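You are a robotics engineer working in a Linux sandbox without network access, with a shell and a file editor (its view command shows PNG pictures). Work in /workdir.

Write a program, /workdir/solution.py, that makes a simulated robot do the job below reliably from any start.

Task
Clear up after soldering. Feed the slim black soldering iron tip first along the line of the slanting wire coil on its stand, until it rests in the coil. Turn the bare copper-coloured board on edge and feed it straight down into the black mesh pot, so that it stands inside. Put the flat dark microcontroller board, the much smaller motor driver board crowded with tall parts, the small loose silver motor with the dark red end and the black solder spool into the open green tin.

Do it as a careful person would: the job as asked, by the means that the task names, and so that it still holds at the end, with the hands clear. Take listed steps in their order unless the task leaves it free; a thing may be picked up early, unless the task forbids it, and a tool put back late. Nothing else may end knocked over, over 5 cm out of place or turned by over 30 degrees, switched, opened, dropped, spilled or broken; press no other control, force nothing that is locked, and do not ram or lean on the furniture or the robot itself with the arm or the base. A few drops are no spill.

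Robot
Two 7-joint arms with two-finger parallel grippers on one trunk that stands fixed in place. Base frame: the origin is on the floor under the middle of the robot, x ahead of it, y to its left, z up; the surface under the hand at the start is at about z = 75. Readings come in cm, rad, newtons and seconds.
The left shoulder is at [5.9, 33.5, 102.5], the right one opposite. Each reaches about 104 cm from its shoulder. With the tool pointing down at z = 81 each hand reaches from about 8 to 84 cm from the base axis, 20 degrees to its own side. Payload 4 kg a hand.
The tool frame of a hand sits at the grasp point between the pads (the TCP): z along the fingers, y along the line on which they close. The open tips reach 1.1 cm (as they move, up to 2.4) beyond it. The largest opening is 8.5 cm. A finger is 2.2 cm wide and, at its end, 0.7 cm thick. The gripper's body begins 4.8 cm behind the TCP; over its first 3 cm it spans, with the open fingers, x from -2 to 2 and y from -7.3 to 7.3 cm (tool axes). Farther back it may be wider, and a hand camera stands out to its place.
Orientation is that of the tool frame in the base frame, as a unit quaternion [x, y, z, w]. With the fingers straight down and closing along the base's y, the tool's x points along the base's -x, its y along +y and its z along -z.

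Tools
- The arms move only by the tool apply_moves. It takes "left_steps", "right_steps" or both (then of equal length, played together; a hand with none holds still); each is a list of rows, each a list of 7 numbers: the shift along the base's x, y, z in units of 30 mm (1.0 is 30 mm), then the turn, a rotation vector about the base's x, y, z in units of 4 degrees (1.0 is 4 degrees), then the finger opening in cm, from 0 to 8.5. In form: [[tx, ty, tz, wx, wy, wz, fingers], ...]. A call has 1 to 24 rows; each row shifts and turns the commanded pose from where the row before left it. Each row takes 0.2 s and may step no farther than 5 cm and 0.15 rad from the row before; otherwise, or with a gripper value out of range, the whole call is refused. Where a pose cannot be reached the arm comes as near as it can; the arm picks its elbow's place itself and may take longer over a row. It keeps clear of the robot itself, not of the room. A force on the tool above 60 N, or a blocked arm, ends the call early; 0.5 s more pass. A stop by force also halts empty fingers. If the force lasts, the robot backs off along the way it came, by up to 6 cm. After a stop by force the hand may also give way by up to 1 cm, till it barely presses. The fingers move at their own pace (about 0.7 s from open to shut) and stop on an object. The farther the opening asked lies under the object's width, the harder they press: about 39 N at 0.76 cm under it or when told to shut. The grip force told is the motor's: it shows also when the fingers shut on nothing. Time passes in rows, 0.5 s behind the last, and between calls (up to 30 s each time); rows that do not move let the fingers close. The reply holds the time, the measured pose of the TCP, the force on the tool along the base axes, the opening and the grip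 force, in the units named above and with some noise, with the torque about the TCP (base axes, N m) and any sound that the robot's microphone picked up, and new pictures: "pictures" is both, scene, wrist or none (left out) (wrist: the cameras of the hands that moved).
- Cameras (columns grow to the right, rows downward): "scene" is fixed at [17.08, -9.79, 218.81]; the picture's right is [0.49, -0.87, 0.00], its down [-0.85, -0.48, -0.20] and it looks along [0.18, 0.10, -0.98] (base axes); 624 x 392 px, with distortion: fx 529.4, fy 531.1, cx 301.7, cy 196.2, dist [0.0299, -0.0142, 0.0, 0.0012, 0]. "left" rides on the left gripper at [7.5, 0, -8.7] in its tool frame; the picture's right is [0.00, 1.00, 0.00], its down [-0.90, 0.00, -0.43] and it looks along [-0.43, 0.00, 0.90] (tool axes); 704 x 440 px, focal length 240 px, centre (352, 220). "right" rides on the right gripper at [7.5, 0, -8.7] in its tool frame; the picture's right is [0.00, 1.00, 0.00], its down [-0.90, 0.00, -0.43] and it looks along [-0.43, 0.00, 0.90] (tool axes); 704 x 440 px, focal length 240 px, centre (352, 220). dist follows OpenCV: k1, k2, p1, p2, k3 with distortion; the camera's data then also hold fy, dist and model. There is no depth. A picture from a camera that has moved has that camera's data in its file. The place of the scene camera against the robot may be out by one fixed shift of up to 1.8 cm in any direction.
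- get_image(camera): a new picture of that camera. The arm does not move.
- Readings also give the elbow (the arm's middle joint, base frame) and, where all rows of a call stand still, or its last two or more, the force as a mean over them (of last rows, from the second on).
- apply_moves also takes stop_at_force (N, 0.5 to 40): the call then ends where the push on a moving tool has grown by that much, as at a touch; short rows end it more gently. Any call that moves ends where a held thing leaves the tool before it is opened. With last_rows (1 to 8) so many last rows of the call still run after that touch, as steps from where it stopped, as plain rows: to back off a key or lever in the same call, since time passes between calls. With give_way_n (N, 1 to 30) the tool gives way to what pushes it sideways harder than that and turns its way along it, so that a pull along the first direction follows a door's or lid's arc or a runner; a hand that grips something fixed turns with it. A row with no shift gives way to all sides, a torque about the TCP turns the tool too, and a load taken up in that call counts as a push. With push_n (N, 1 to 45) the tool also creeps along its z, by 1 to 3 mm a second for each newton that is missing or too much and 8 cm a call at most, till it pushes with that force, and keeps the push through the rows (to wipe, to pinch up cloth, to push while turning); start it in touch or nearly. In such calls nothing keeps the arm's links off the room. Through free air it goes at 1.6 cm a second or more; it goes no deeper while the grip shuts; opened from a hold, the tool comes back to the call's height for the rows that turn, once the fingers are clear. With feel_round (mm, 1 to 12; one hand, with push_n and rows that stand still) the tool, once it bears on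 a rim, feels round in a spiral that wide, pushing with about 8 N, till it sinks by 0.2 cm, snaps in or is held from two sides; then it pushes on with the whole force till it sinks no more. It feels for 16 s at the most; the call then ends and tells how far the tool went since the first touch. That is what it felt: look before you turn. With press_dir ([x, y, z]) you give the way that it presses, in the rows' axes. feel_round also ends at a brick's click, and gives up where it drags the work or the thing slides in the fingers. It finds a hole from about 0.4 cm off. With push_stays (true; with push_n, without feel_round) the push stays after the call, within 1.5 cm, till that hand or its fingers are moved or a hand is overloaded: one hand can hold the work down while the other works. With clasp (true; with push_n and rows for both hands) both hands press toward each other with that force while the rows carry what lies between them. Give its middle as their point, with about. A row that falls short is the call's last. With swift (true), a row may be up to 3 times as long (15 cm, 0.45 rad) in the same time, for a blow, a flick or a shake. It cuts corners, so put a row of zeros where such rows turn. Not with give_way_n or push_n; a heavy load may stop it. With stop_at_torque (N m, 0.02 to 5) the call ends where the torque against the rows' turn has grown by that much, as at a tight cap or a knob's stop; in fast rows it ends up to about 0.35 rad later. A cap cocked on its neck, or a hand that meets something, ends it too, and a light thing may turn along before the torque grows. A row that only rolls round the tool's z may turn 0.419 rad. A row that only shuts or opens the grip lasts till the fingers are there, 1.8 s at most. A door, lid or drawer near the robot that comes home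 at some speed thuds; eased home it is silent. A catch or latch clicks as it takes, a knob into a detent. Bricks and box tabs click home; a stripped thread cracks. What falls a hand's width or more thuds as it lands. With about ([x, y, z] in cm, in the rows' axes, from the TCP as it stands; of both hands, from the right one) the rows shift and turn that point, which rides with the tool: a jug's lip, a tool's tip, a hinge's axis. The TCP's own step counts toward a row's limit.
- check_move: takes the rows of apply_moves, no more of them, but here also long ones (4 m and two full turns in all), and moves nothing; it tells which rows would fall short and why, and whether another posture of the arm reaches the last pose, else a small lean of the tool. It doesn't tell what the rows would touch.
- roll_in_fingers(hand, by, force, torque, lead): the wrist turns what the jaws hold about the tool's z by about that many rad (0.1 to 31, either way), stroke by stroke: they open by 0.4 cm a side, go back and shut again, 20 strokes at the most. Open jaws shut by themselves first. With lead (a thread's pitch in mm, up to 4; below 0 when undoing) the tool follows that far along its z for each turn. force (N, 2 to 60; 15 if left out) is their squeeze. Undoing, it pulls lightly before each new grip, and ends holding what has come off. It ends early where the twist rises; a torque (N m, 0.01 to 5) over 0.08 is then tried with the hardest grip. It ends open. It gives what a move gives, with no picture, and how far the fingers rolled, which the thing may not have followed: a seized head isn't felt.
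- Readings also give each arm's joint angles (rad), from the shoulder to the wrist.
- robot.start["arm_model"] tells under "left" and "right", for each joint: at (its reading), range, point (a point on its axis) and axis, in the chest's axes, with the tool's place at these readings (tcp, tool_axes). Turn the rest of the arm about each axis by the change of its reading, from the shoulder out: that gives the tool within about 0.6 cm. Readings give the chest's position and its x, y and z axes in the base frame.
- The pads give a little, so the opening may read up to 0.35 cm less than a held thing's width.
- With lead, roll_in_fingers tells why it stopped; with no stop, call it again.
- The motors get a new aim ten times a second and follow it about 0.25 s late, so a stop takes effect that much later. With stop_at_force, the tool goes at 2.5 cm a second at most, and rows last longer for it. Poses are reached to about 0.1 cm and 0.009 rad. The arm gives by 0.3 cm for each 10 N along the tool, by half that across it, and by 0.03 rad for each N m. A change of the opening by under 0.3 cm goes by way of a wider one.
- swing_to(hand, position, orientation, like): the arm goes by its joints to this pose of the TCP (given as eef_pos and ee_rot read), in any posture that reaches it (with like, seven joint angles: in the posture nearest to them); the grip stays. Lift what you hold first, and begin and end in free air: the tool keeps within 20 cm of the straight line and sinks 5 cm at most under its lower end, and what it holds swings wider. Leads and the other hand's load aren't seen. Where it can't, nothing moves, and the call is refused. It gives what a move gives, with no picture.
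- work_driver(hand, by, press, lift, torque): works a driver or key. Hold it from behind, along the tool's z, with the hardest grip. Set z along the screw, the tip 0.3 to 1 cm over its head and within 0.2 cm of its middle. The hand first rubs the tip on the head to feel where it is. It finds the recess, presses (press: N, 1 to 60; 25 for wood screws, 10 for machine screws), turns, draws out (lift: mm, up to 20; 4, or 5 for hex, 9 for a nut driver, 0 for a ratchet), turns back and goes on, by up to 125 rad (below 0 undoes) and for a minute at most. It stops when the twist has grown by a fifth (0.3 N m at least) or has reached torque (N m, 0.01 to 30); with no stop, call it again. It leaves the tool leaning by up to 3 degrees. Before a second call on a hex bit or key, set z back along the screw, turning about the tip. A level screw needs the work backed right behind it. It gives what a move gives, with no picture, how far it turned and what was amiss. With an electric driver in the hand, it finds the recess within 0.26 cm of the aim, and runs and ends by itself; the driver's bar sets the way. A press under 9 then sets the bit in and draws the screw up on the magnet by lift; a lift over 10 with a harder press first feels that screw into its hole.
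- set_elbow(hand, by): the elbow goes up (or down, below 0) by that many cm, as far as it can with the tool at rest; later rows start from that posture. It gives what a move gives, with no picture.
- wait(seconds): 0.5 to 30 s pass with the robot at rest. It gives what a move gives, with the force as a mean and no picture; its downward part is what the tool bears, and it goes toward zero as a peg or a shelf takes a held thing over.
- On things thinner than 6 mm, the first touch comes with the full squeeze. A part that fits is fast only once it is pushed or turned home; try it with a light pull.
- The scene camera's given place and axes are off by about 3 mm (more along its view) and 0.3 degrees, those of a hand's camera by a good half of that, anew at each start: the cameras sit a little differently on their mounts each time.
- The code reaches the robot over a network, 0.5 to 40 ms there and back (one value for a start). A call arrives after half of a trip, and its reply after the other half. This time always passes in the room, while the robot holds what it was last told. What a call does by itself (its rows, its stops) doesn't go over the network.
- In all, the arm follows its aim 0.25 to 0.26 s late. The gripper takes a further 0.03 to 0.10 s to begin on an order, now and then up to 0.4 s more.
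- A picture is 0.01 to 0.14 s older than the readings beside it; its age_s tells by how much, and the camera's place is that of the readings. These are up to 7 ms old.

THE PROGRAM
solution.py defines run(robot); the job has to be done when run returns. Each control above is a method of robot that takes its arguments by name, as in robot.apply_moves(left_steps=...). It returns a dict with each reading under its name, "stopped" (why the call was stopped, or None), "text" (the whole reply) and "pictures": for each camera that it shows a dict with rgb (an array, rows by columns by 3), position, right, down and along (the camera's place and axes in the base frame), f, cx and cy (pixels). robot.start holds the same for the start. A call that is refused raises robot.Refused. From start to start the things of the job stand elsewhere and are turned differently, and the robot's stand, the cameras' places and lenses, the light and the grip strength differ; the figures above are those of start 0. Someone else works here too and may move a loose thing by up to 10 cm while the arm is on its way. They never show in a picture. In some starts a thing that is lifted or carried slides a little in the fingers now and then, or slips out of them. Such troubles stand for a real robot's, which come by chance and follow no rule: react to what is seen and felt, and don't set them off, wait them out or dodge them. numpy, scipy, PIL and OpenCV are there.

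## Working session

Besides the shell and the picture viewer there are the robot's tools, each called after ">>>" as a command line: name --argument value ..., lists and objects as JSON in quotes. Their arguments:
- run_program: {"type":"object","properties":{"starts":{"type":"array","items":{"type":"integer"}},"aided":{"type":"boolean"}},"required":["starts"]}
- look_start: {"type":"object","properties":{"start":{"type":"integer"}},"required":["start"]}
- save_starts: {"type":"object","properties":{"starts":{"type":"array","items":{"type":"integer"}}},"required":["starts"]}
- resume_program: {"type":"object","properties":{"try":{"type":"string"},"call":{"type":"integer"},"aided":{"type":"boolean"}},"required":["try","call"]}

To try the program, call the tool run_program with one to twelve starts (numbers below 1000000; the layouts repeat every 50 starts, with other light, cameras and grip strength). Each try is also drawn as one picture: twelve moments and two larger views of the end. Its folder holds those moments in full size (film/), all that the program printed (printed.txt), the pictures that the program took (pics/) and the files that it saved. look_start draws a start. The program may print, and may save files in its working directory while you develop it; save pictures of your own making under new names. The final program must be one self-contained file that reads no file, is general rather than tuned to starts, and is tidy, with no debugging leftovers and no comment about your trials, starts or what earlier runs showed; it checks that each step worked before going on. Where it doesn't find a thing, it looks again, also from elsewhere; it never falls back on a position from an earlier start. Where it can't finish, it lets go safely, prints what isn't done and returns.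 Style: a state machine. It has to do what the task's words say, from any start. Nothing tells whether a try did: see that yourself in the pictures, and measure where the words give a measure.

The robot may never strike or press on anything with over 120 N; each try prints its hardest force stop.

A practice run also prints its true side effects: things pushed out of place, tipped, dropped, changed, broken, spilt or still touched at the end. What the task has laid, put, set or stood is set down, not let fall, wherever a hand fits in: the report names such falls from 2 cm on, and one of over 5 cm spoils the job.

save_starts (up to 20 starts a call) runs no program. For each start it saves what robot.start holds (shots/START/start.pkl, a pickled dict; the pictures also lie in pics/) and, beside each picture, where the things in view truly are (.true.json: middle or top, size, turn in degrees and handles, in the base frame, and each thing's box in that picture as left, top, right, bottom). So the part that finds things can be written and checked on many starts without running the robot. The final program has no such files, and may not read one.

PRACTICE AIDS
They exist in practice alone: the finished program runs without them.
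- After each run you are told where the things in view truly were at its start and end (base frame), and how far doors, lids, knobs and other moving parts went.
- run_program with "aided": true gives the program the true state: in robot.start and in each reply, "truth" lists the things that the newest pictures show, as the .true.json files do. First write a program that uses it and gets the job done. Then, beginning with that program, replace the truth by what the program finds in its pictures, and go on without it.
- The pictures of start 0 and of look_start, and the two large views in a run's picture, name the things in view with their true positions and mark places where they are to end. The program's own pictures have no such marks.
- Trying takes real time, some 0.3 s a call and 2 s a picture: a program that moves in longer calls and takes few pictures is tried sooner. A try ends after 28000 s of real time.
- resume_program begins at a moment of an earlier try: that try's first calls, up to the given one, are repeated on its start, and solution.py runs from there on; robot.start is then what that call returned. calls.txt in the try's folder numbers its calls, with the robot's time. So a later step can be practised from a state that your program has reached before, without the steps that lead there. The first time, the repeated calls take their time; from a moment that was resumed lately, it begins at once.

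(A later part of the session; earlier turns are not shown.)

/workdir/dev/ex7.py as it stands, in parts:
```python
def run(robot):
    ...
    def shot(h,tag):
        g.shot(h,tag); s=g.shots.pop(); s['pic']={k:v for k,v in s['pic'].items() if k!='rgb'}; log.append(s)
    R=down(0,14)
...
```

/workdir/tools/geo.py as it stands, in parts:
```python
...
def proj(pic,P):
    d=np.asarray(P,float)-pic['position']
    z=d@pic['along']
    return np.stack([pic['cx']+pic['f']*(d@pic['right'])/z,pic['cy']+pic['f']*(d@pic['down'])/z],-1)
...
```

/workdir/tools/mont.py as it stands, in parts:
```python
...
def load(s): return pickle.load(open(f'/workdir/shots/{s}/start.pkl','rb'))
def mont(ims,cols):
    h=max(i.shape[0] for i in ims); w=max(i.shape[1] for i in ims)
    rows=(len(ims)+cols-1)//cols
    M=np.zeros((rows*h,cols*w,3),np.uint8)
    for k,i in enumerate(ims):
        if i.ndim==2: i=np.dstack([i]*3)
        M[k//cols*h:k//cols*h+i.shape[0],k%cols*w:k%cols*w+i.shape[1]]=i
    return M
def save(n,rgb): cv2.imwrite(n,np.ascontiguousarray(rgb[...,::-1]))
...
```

>>> run_program --starts '[2,9,14,21,28,33]' --aided true

```text
start 2: the program ran to its end; ended at 147 s after 120 calls; force stops 0; side effects: none; picture: runs/013_start2/film.png
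truly, at the start (base frame, cm): cordless soldering iron middle [38.8, -8.8, 75.6], turned -90.0 degrees; iron stand coil top [57.0, -6.0, 76.2], turned -90.0 degrees; copper perfboard middle [52.7, -24.1, 75.1], turned -108.0 degrees; pen pot top [39.1, -47.6, 75.4], turned 168.0 degrees; microcontroller board middle [46.4, -0.7, 75.7], turned -123.0 degrees; battery tin top [46.8, 22.3, 75.4], turned 130.0 degrees; motor driver board middle [56.8, 3.8, 76.4], turned 168.0 degrees; small brushed motor middle [40.3, 49.3, 76.2], turned -19.0 degrees; solder spool middle [53.5, 52.3, 76.7], turned -167.0 degrees; iron stand middle [57.0, -8.0, 78.2], turned -90.0 degrees; battery tin middle [46.8, 22.3, 77.5], turned 130.0 degrees; anticlockwise propeller middle [63.9, 58.5, 98.0], turned -90.0 degrees; front left motor middle [63.9, 58.5, 94.8], turned to 0.0 degrees (shut 0.0, open 360.0); data cable middle [67.6, -16.2, 75.3]; clockwise propeller middle [84.1, 33.4, 98.0], turned -90.0 degrees; pen pot middle [39.1, -47.6, 79.9], turned 168.0 degrees
truly, at the end (base frame, cm): cordless soldering iron middle [38.8, -8.8, 75.6], turned -90.0 degrees; iron stand coil top [57.0, -6.0, 76.2], turned -90.0 degrees; copper perfboard middle [52.7, -24.1, 75.1], turned -108.0 degrees; pen pot top [39.1, -47.6, 75.4], turned 168.0 degrees; microcontroller board middle [46.4, -0.7, 75.7], turned -123.0 degrees; battery tin top [46.8, 22.3, 75.4], turned 130.0 degrees; motor driver board middle [56.8, 3.8, 76.4], turned 168.0 degrees; small brushed motor middle [40.3, 49.3, 76.2], turned -19.0 degrees; solder spool middle [53.5, 52.3, 76.7], turned -167.0 degrees; anticlockwise propeller middle [63.9, 58.5, 98.0], turned -90.0 degrees; front left motor middle [63.9,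 58.5, 94.8], turned to 0.0 degrees (shut 0.0, open 360.0); pen pot middle [39.1, -47.6, 79.9], turned 168.0 degrees; battery tin middle [46.8, 22.3, 77.5], turned 130.0 degrees; earphone splitter middle [66.6, 32.4, 75.3], turned 165.0 degrees; clockwise propeller middle [84.1, 33.4, 98.0], turned -90.0 degrees; front right motor middle [84.1, 33.4, 94.8], turned to -0.0 degrees (shut 0.0, open 360.0)
truly, parts that move: front left motor turns from 0 (shut) to 360 (open) degrees: 0 at the start, 0 to 0 on the way, 0 at the end; front right motor turns from 0 (shut) to 360 (open) degrees: -0 at the start, -0 to -0 on the way, -0 at the end; roll gimbal turns from 0 (shut) to 24 (open) degrees: -0 at the start, -0 to -0 on the way, -0 at the end; transmitter power switch slides from 0 (shut) to 8 (open) mm: 0 at the start, 0 to 0 on the way, 0 at the end; roll trim slider slides from -8 (shut) to 8 (open) mm: -0 at the start, -0 to -0 on the way, -0 at the end; bind button slides from 0 (shut) to 2 (open) mm: -0 at the start, -0 to -0 on the way, -0 at the end; kitchen scale tare button slides from 0 (shut) to 2 (open) mm: -0 at the start, -0 to -0 on the way, -0 at the end; sprung minus contact slides from 0 (shut) to 5 (open) mm: -0 at the start, -0 to -0 on the way, -0 at the end

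start 9: the program ran to its end; ended at 160 s after 120 calls; force stops 0; side effects: none; picture: runs/013_start9/film.png
truly, at the start (base frame, cm): cordless soldering iron middle [48.8, -8.8, 75.6], turned -90.0 degrees; iron stand coil top [67.0, -6.0, 76.2], turned -90.0 degrees; copper perfboard middle [52.3, -37.5, 75.1], turned -150.0 degrees; pen pot top [61.3, -20.0, 75.4], turned -141.0 degrees; microcontroller board middle [50.3, 3.5, 75.7], turned 102.0 degrees; battery tin top [62.4, 19.3, 75.4], turned -14.0 degrees; motor driver board middle [59.6, 1.7, 76.4], turned -93.0 degrees; small brushed motor middle [54.4, 43.9, 76.2], turned 10.0 degrees; solder spool middle [77.4, 24.7, 76.7], turned 17.0 degrees; pen pot middle [61.3, -20.0, 79.9], turned -141.0 degrees; battery tin middle [62.4, 19.3, 77.5], turned -14.0 degrees; iron stand middle [67.0, -8.0, 78.2], turned -90.0 degrees; data cable middle [77.6, -16.2, 75.3]; earphone splitter middle [76.6, 32.4, 75.3], turned 165.0 degrees; transmitter power switch middle [84.6, 13.9, 81.0], slid to 0.0 (shut 0.0, open 0.8); anticlockwise propeller middle [73.9, 58.5, 98.0], turned -90.0 degrees
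truly, at the end (base frame, cm): cordless soldering iron middle [48.8, -8.8, 75.6], turned -90.0 degrees; iron stand coil top [67.0, -6.0, 76.2], turned -90.0 degrees; copper perfboard middle [52.3, -37.5, 75.1], turned -150.0 degrees; pen pot top [61.3, -20.0, 75.4], turned -141.0 degrees; microcontroller board middle [50.3, 3.5, 75.7], turned 102.0 degrees; battery tin top [62.4, 19.3, 75.4], turned -14.0 degrees; motor driver board middle [59.6, 1.7, 76.4], turned -93.0 degrees; small brushed motor middle [54.4, 43.9, 76.2], turned 10.0 degrees; solder spool middle [77.4, 24.7, 76.7], turned 17.0 degrees; bind button middle [88.2, 23.7, 80.7], slid to -0.0 (shut 0.0, open 0.2); transmitter power switch middle [84.6, 13.9, 81.0], slid to 0.0 (shut 0.0, open 0.8); earphone splitter middle [76.6, 32.4, 75.3], turned 165.0 degrees; yaw trim slider middle [92.1, 23.9, 81.3], slid to -0.0 (shut -0.8, open 0.8); roll trim slider middle [89.5, 13.3, 81.3], slid to -0.0 (shut -0.8, open 0.8); broken propeller middle [86.3, 31.0, 75.3], turned 121.0 degrees; front right motor middle [94.1, 33.4, 94.8], turned to -0.0 degrees (shut 0.0, open 360.0)
truly, parts that move: transmitter power switch slides from 0 (shut) to 8 (open) mm: 0 at the start, 0 to 0 on the way, 0 at the end; front left motor turns from 0 (shut) to 360 (open) degrees: 0 at the start, 0 to 0 on the way, 0 at the end; front right motor turns from 0 (shut) to 360 (open) degrees: -0 at the start, -0 to -0 on the way, -0 at the end; kitchen scale tare button slides from 0 (shut) to 2 (open) mm: -0 at the start, -0 to -0 on the way, -0 at the end; roll trim slider slides from -8 (shut) to 8 (open) mm: -0 at the start, -0 to -0 on the way, -0 at the end; bind button slides from 0 (shut) to 2 (open) mm: -0 at the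 start, -0 to -0 on the way, -0 at the end; iron power switch slides from 0 (shut) to 6 (open) mm: 0 at the start, 0 to 0 on the way, 0 at the end; throttle stick turns from -24 (shut) to 24 (open) degrees: -24 at the start, -24 to -24 on the way, -24 at the end

start 14: the program ran to its end; ended at 147 s after 120 calls; force stops 0; side effects: none; picture: runs/013_start14/film.png
truly, at the start (base frame, cm): cordless soldering iron middle [48.8, -8.8, 75.6], turned -90.0 degrees; iron stand coil top [67.0, -6.0, 76.2], turned -90.0 degrees; copper perfboard middle [63.3, -16.7, 75.1], turned -32.0 degrees; pen pot top [56.4, -28.0, 75.4], turned -171.0 degrees; microcontroller board middle [50.2, 3.8, 75.7], turned -100.0 degrees; battery tin top [57.4, 21.8, 75.4], turned -124.0 degrees; motor driver board middle [61.2, 2.6, 76.4], turned -139.0 degrees; small brushed motor middle [58.9, 51.7, 76.2], turned -107.0 degrees; solder spool middle [51.4, 46.5, 76.7], turned -42.0 degrees; battery tin middle [57.4, 21.8, 77.5], turned -124.0 degrees; pen pot middle [56.4, -28.0, 79.9], turned -171.0 degrees; earphone splitter middle [76.6, 32.4, 75.3], turned 165.0 degrees; anticlockwise propeller middle [73.9, 58.5, 98.0], turned -90.0 degrees; front left motor middle [73.9, 58.5, 94.8], turned to 0.0 degrees (shut 0.0, open 360.0); iron stand middle [67.0, -8.0, 78.2], turned -90.0 degrees
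truly, at the end (base frame, cm): cordless soldering iron middle [48.8, -8.8, 75.6], turned -90.0 degrees; iron stand coil top [67.0, -6.0, 76.2], turned -90.0 degrees; copper perfboard middle [63.3, -16.7, 75.1], turned -32.0 degrees; pen pot top [56.4, -28.0, 75.4], turned -171.0 degrees; microcontroller board middle [50.2, 3.8, 75.7], turned -100.0 degrees; battery tin top [57.4, 21.8, 75.4], turned -124.0 degrees; motor driver board middle [61.2, 2.6, 76.4], turned -139.0 degrees; small brushed motor middle [58.9, 51.7, 76.2], turned -107.0 degrees; solder spool middle [51.4, 46.5, 76.7], turned -42.0 degrees; anticlockwise propeller middle [73.9, 58.5, 98.0], turned -90.0 degrees; battery tin middle [57.4, 21.8, 77.5], turned -124.0 degrees; front left motor middle [73.9, 58.5, 94.8], turned to 0.0 degrees (shut 0.0, open 360.0); pen pot middle [56.4, -28.0, 79.9], turned -171.0 degrees; earphone splitter middle [76.6, 32.4, 75.3], turned 165.0 degrees
truly, parts that move: front left motor turns from 0 (shut) to 360 (open) degrees: 0 at the start, 0 to 0 on the way, 0 at the end; transmitter power switch slides from 0 (shut) to 8 (open) mm: 0 at the start, 0 to 0 on the way, 0 at the end; pitch stick turns from 0 (shut) to 24 (open) degrees: 0 at the start, 0 to 0 on the way, 0 at the end; front right motor turns from 0 (shut) to 360 (open) degrees: -0 at the start, -0 to -0 on the way, -0 at the end; kitchen scale tare button slides from 0 (shut) to 2 (open) mm: -0 at the start, -0 to -0 on the way, -0 at the end; iron power switch slides from 0 (shut) to 6 (open) mm: 0 at the start, 0 to 0 on the way, 0 at the end

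start 21: the program ran to its end; ended at 148 s after 121 calls; force stops 0; side effects: none; picture: runs/013_start21/film.png
truly, at the start (base frame, cm): cordless soldering iron middle [48.8, -8.8, 75.6], turned -90.0 degrees; iron stand coil top [67.0, -6.0, 76.2], turned -90.0 degrees; copper perfboard middle [49.0, -29.1, 75.1], turned 9.0 degrees; pen pot top [65.7, -18.3, 75.4], turned 52.0 degrees; microcontroller board middle [53.8, -18.4, 75.7], turned 36.0 degrees; battery tin top [56.1, 20.8, 75.4], turned 56.0 degrees; motor driver board middle [54.8, -1.7, 76.4], turned -116.0 degrees; small brushed motor middle [66.2, 49.3, 76.2], turned -7.0 degrees; solder spool middle [58.2, 45.7, 76.7], turned -112.0 degrees; pen pot middle [65.7, -18.3, 79.9], turned 52.0 degrees; iron stand middle [67.0, -8.0, 78.2], turned -90.0 degrees; battery tin middle [56.1, 20.8, 77.5], turned 56.0 degrees; data cable middle [77.6, -16.2, 75.3]; usb plug middle [82.3, -11.2, 75.4], turned 17.0 degrees
truly, at the end (base frame, cm): cordless soldering iron middle [48.8, -8.8, 75.6], turned -90.0 degrees; iron stand coil top [67.0, -6.0, 76.2], turned -90.0 degrees; copper perfboard middle [49.0, -29.1, 75.1], turned 9.0 degrees; pen pot top [65.7, -18.3, 75.4], turned 52.0 degrees; microcontroller board middle [53.8, -18.4, 75.7], turned 36.0 degrees; battery tin top [56.1, 20.8, 75.4], turned 56.0 degrees; motor driver board middle [54.8, -1.7, 76.4], turned -116.0 degrees; small brushed motor middle [66.2, 49.3, 76.2], turned -7.0 degrees; solder spool middle [58.2, 45.7, 76.7], turned -112.0 degrees; anticlockwise propeller middle [73.9, 58.5, 98.0], turned -90.0 degrees; battery tin middle [56.1, 20.8, 77.5], turned 56.0 degrees; earphone splitter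 middle [76.6, 32.4, 75.3], turned 165.0 degrees
truly, parts that move: transmitter power switch slides from 0 (shut) to 8 (open) mm: 0 at the start, 0 to 0 on the way, 0 at the end; pitch stick turns from 0 (shut) to 24 (open) degrees: 0 at the start, 0 to 0 on the way, 0 at the end; front left motor turns from 0 (shut) to 360 (open) degrees: 0 at the start, 0 to 0 on the way, 0 at the end; kitchen scale tare button slides from 0 (shut) to 2 (open) mm: -0 at the start, -0 to -0 on the way, -0 at the end; iron power switch slides from 0 (shut) to 6 (open) mm: 0 at the start, 0 to 0 on the way, 0 at the end

start 28: the program ran to its end; ended at 155 s after 120 calls; force stops 0; side effects: none; picture: runs/013_start28/film.png
truly, at the start (base frame, cm): cordless soldering iron middle [43.8, -8.8, 75.6], turned -90.0 degrees; iron stand coil top [62.0, -6.0, 76.2], turned -90.0 degrees; copper perfboard middle [43.0, -18.2, 75.1], turned 137.0 degrees; pen pot top [53.0, -31.3, 75.4], turned -42.0 degrees; microcontroller board middle [50.3, 7.7, 75.7], turned 98.0 degrees; battery tin top [47.8, 22.7, 75.4], turned 98.0 degrees; motor driver board middle [63.4, 18.6, 76.4], turned 16.0 degrees; small brushed motor middle [66.5, 25.0, 76.2], turned 74.0 degrees; solder spool middle [47.9, 44.9, 76.7], turned -28.0 degrees; anticlockwise propeller middle [68.9, 58.5, 98.0], turned -90.0 degrees; iron power switch middle [40.8, -8.0, 75.3], slid to 0.0 (shut 0.0, open 0.6); battery tin middle [47.8, 22.7, 77.5], turned 98.0 degrees; pen pot middle [53.0, -31.3, 79.9], turned -42.0 degrees; iron stand middle [62.0, -8.0, 78.2], turned -90.0 degrees; earphone splitter middle [71.6, 32.4, 75.3], turned 165.0 degrees; clockwise propeller middle [89.1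, 33.4, 98.0], turned -90.0 degrees
truly, at the end (base frame, cm): cordless soldering iron middle [43.8, -8.8, 75.6], turned -90.0 degrees; iron stand coil top [62.0, -6.0, 76.2], turned -90.0 degrees; copper perfboard middle [43.0, -18.2, 75.1], turned 137.0 degrees; pen pot top [53.0, -31.3, 75.4], turned -42.0 degrees; microcontroller board middle [50.3, 7.7, 75.7], turned 98.0 degrees; battery tin top [47.8, 22.7, 75.4], turned 98.0 degrees; motor driver board middle [63.4, 18.6, 76.4], turned 16.0 degrees; small brushed motor middle [66.5, 25.0, 76.2], turned 74.0 degrees; solder spool middle [47.9, 44.9, 76.7], turned -28.0 degrees; battery tin middle [47.8, 22.7, 77.5], turned 98.0 degrees; pen pot middle [53.0, -31.3, 79.9], turned -42.0 degrees; earphone splitter middle [71.6, 32.4, 75.3], turned 165.0 degrees
truly, parts that move: iron power switch slides from 0 (shut) to 6 (open) mm: 0 at the start, 0 to 0 on the way, 0 at the end; pitch stick turns from 0 (shut) to 24 (open) degrees: 0 at the start, 0 to 0 on the way, 0 at the end; transmitter power switch slides from 0 (shut) to 8 (open) mm: 0 at the start, 0 to 0 on the way, 0 at the end; front right motor turns from 0 (shut) to 360 (open) degrees: -0 at the start, -0 to -0 on the way, -0 at the end; front left motor turns from 0 (shut) to 360 (open) degrees: 0 at the start, 0 to 0 on the way, 0 at the end; kitchen scale tare button slides from 0 (shut) to 2 (open) mm: -0 at the start, -0 to -0 on the way, -0 at the end; roll gimbal turns from 0 (shut) to 24 (open) degrees: -0 at the start, -0 to -0 on the way, -0 at the end; bind button slides from 0 (shut) to 2 (open) mm: -0 at the start, -0 to -0 on the way, -0 at the end

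start 33: the program ran to its end; ended at 158 s after 120 calls; force stops 0; side effects: none; picture: runs/013_start33/film.png
truly, at the start (base frame, cm): cordless soldering iron middle [43.8, -13.8, 75.6], turned -90.0 degrees; iron stand coil top [62.0, -11.0, 76.2], turned -90.0 degrees; copper perfboard middle [50.6, -37.5, 75.1], turned 167.0 degrees; pen pot top [61.7, -52.7, 75.4], turned 95.0 degrees; microcontroller board middle [53.1, -5.9, 75.7], turned 12.0 degrees; battery tin top [63.7, 14.4, 75.4], turned -9.0 degrees; motor driver board middle [56.1, 2.9, 76.4], turned -147.0 degrees; small brushed motor middle [42.1, 17.0, 76.2], turned 164.0 degrees; solder spool middle [48.1, 22.9, 76.7], turned 37.0 degrees; battery tin middle [63.7, 14.4, 77.5], turned -9.0 degrees; iron stand middle [62.0, -13.0, 78.2], turned -90.0 degrees; transmitter power switch middle [79.6, 8.9, 81.0], slid to 0.0 (shut 0.0, open 0.8); round data plug middle [79.2, 3.2, 77.1], turned -14.0 degrees; data cable middle [72.6, -21.2, 75.3]; pitch stick middle [87.8, 7.5, 82.2], turned to 0.0 degrees (shut 0.0, open 24.0); usb plug middle [77.3, -16.2, 75.4], turned 17.0 degrees
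truly, at the end (base frame, cm): cordless soldering iron middle [43.8, -13.8, 75.6], turned -90.0 degrees; iron stand coil top [62.0, -11.0, 76.2], turned -90.0 degrees; copper perfboard middle [50.6, -37.5, 75.1], turned 167.0 degrees; pen pot top [61.7, -52.7, 75.4], turned 95.0 degrees; microcontroller board middle [53.1, -5.9, 75.7], turned 12.0 degrees; battery tin top [63.7, 14.4, 75.4], turned -9.0 degrees; motor driver board middle [56.1, 2.9, 76.4], turned -147.0 degrees; small brushed motor middle [42.1, 17.0, 76.2], turned 164.0 degrees; solder spool middle [48.1, 22.9, 76.7], turned 37.0 degrees; battery tin middle [63.7, 14.4, 77.5], turned -9.0 degrees; pen pot middle [61.7, -52.7, 79.9], turned 95.0 degrees; front left motor middle [68.9, 53.5, 94.8], turned to 0.0 degrees (shut 0.0, open 360.0); clockwise propeller middle [89.1, 28.4, 98.0], turned -90.0 degrees; front right motor middle [89.1, 28.4, 94.8], turned to -0.0 degrees (shut 0.0, open 360.0); broken propeller middle [81.3, 26.0, 75.3], turned 121.0 degrees; round data plug middle [79.2, 3.2, 77.1], turned -14.0 degrees
truly, parts that move: transmitter power switch slides from 0 (shut) to 8 (open) mm: 0 at the start, 0 to 0 on the way, 0 at the end; pitch stick turns from 0 (shut) to 24 (open) degrees: 0 at the start, 0 to 0 on the way, 0 at the end; front left motor turns from 0 (shut) to 360 (open) degrees: 0 at the start, 0 to 0 on the way, 0 at the end; roll gimbal turns from 0 (shut) to 24 (open) degrees: -0 at the start, -0 to -0 on the way, -0 at the end; front right motor turns from 0 (shut) to 360 (open) degrees: -0 at the start, -0 to -0 on the way, -0 at the end; kitchen scale tare button slides from 0 (shut) to 2 (open) mm: -0 at the start, -0 to -0 on the way, -0 at the end; roll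 trim slider slides from -8 (shut) to 8 (open) mm: -0 at the start, -0 to -0 on the way, -0 at the end; sprung minus contact slides from 0 (shut) to 5 (open) mm: -0 at the start, -0 to -0 on the way, -0 at the end
```

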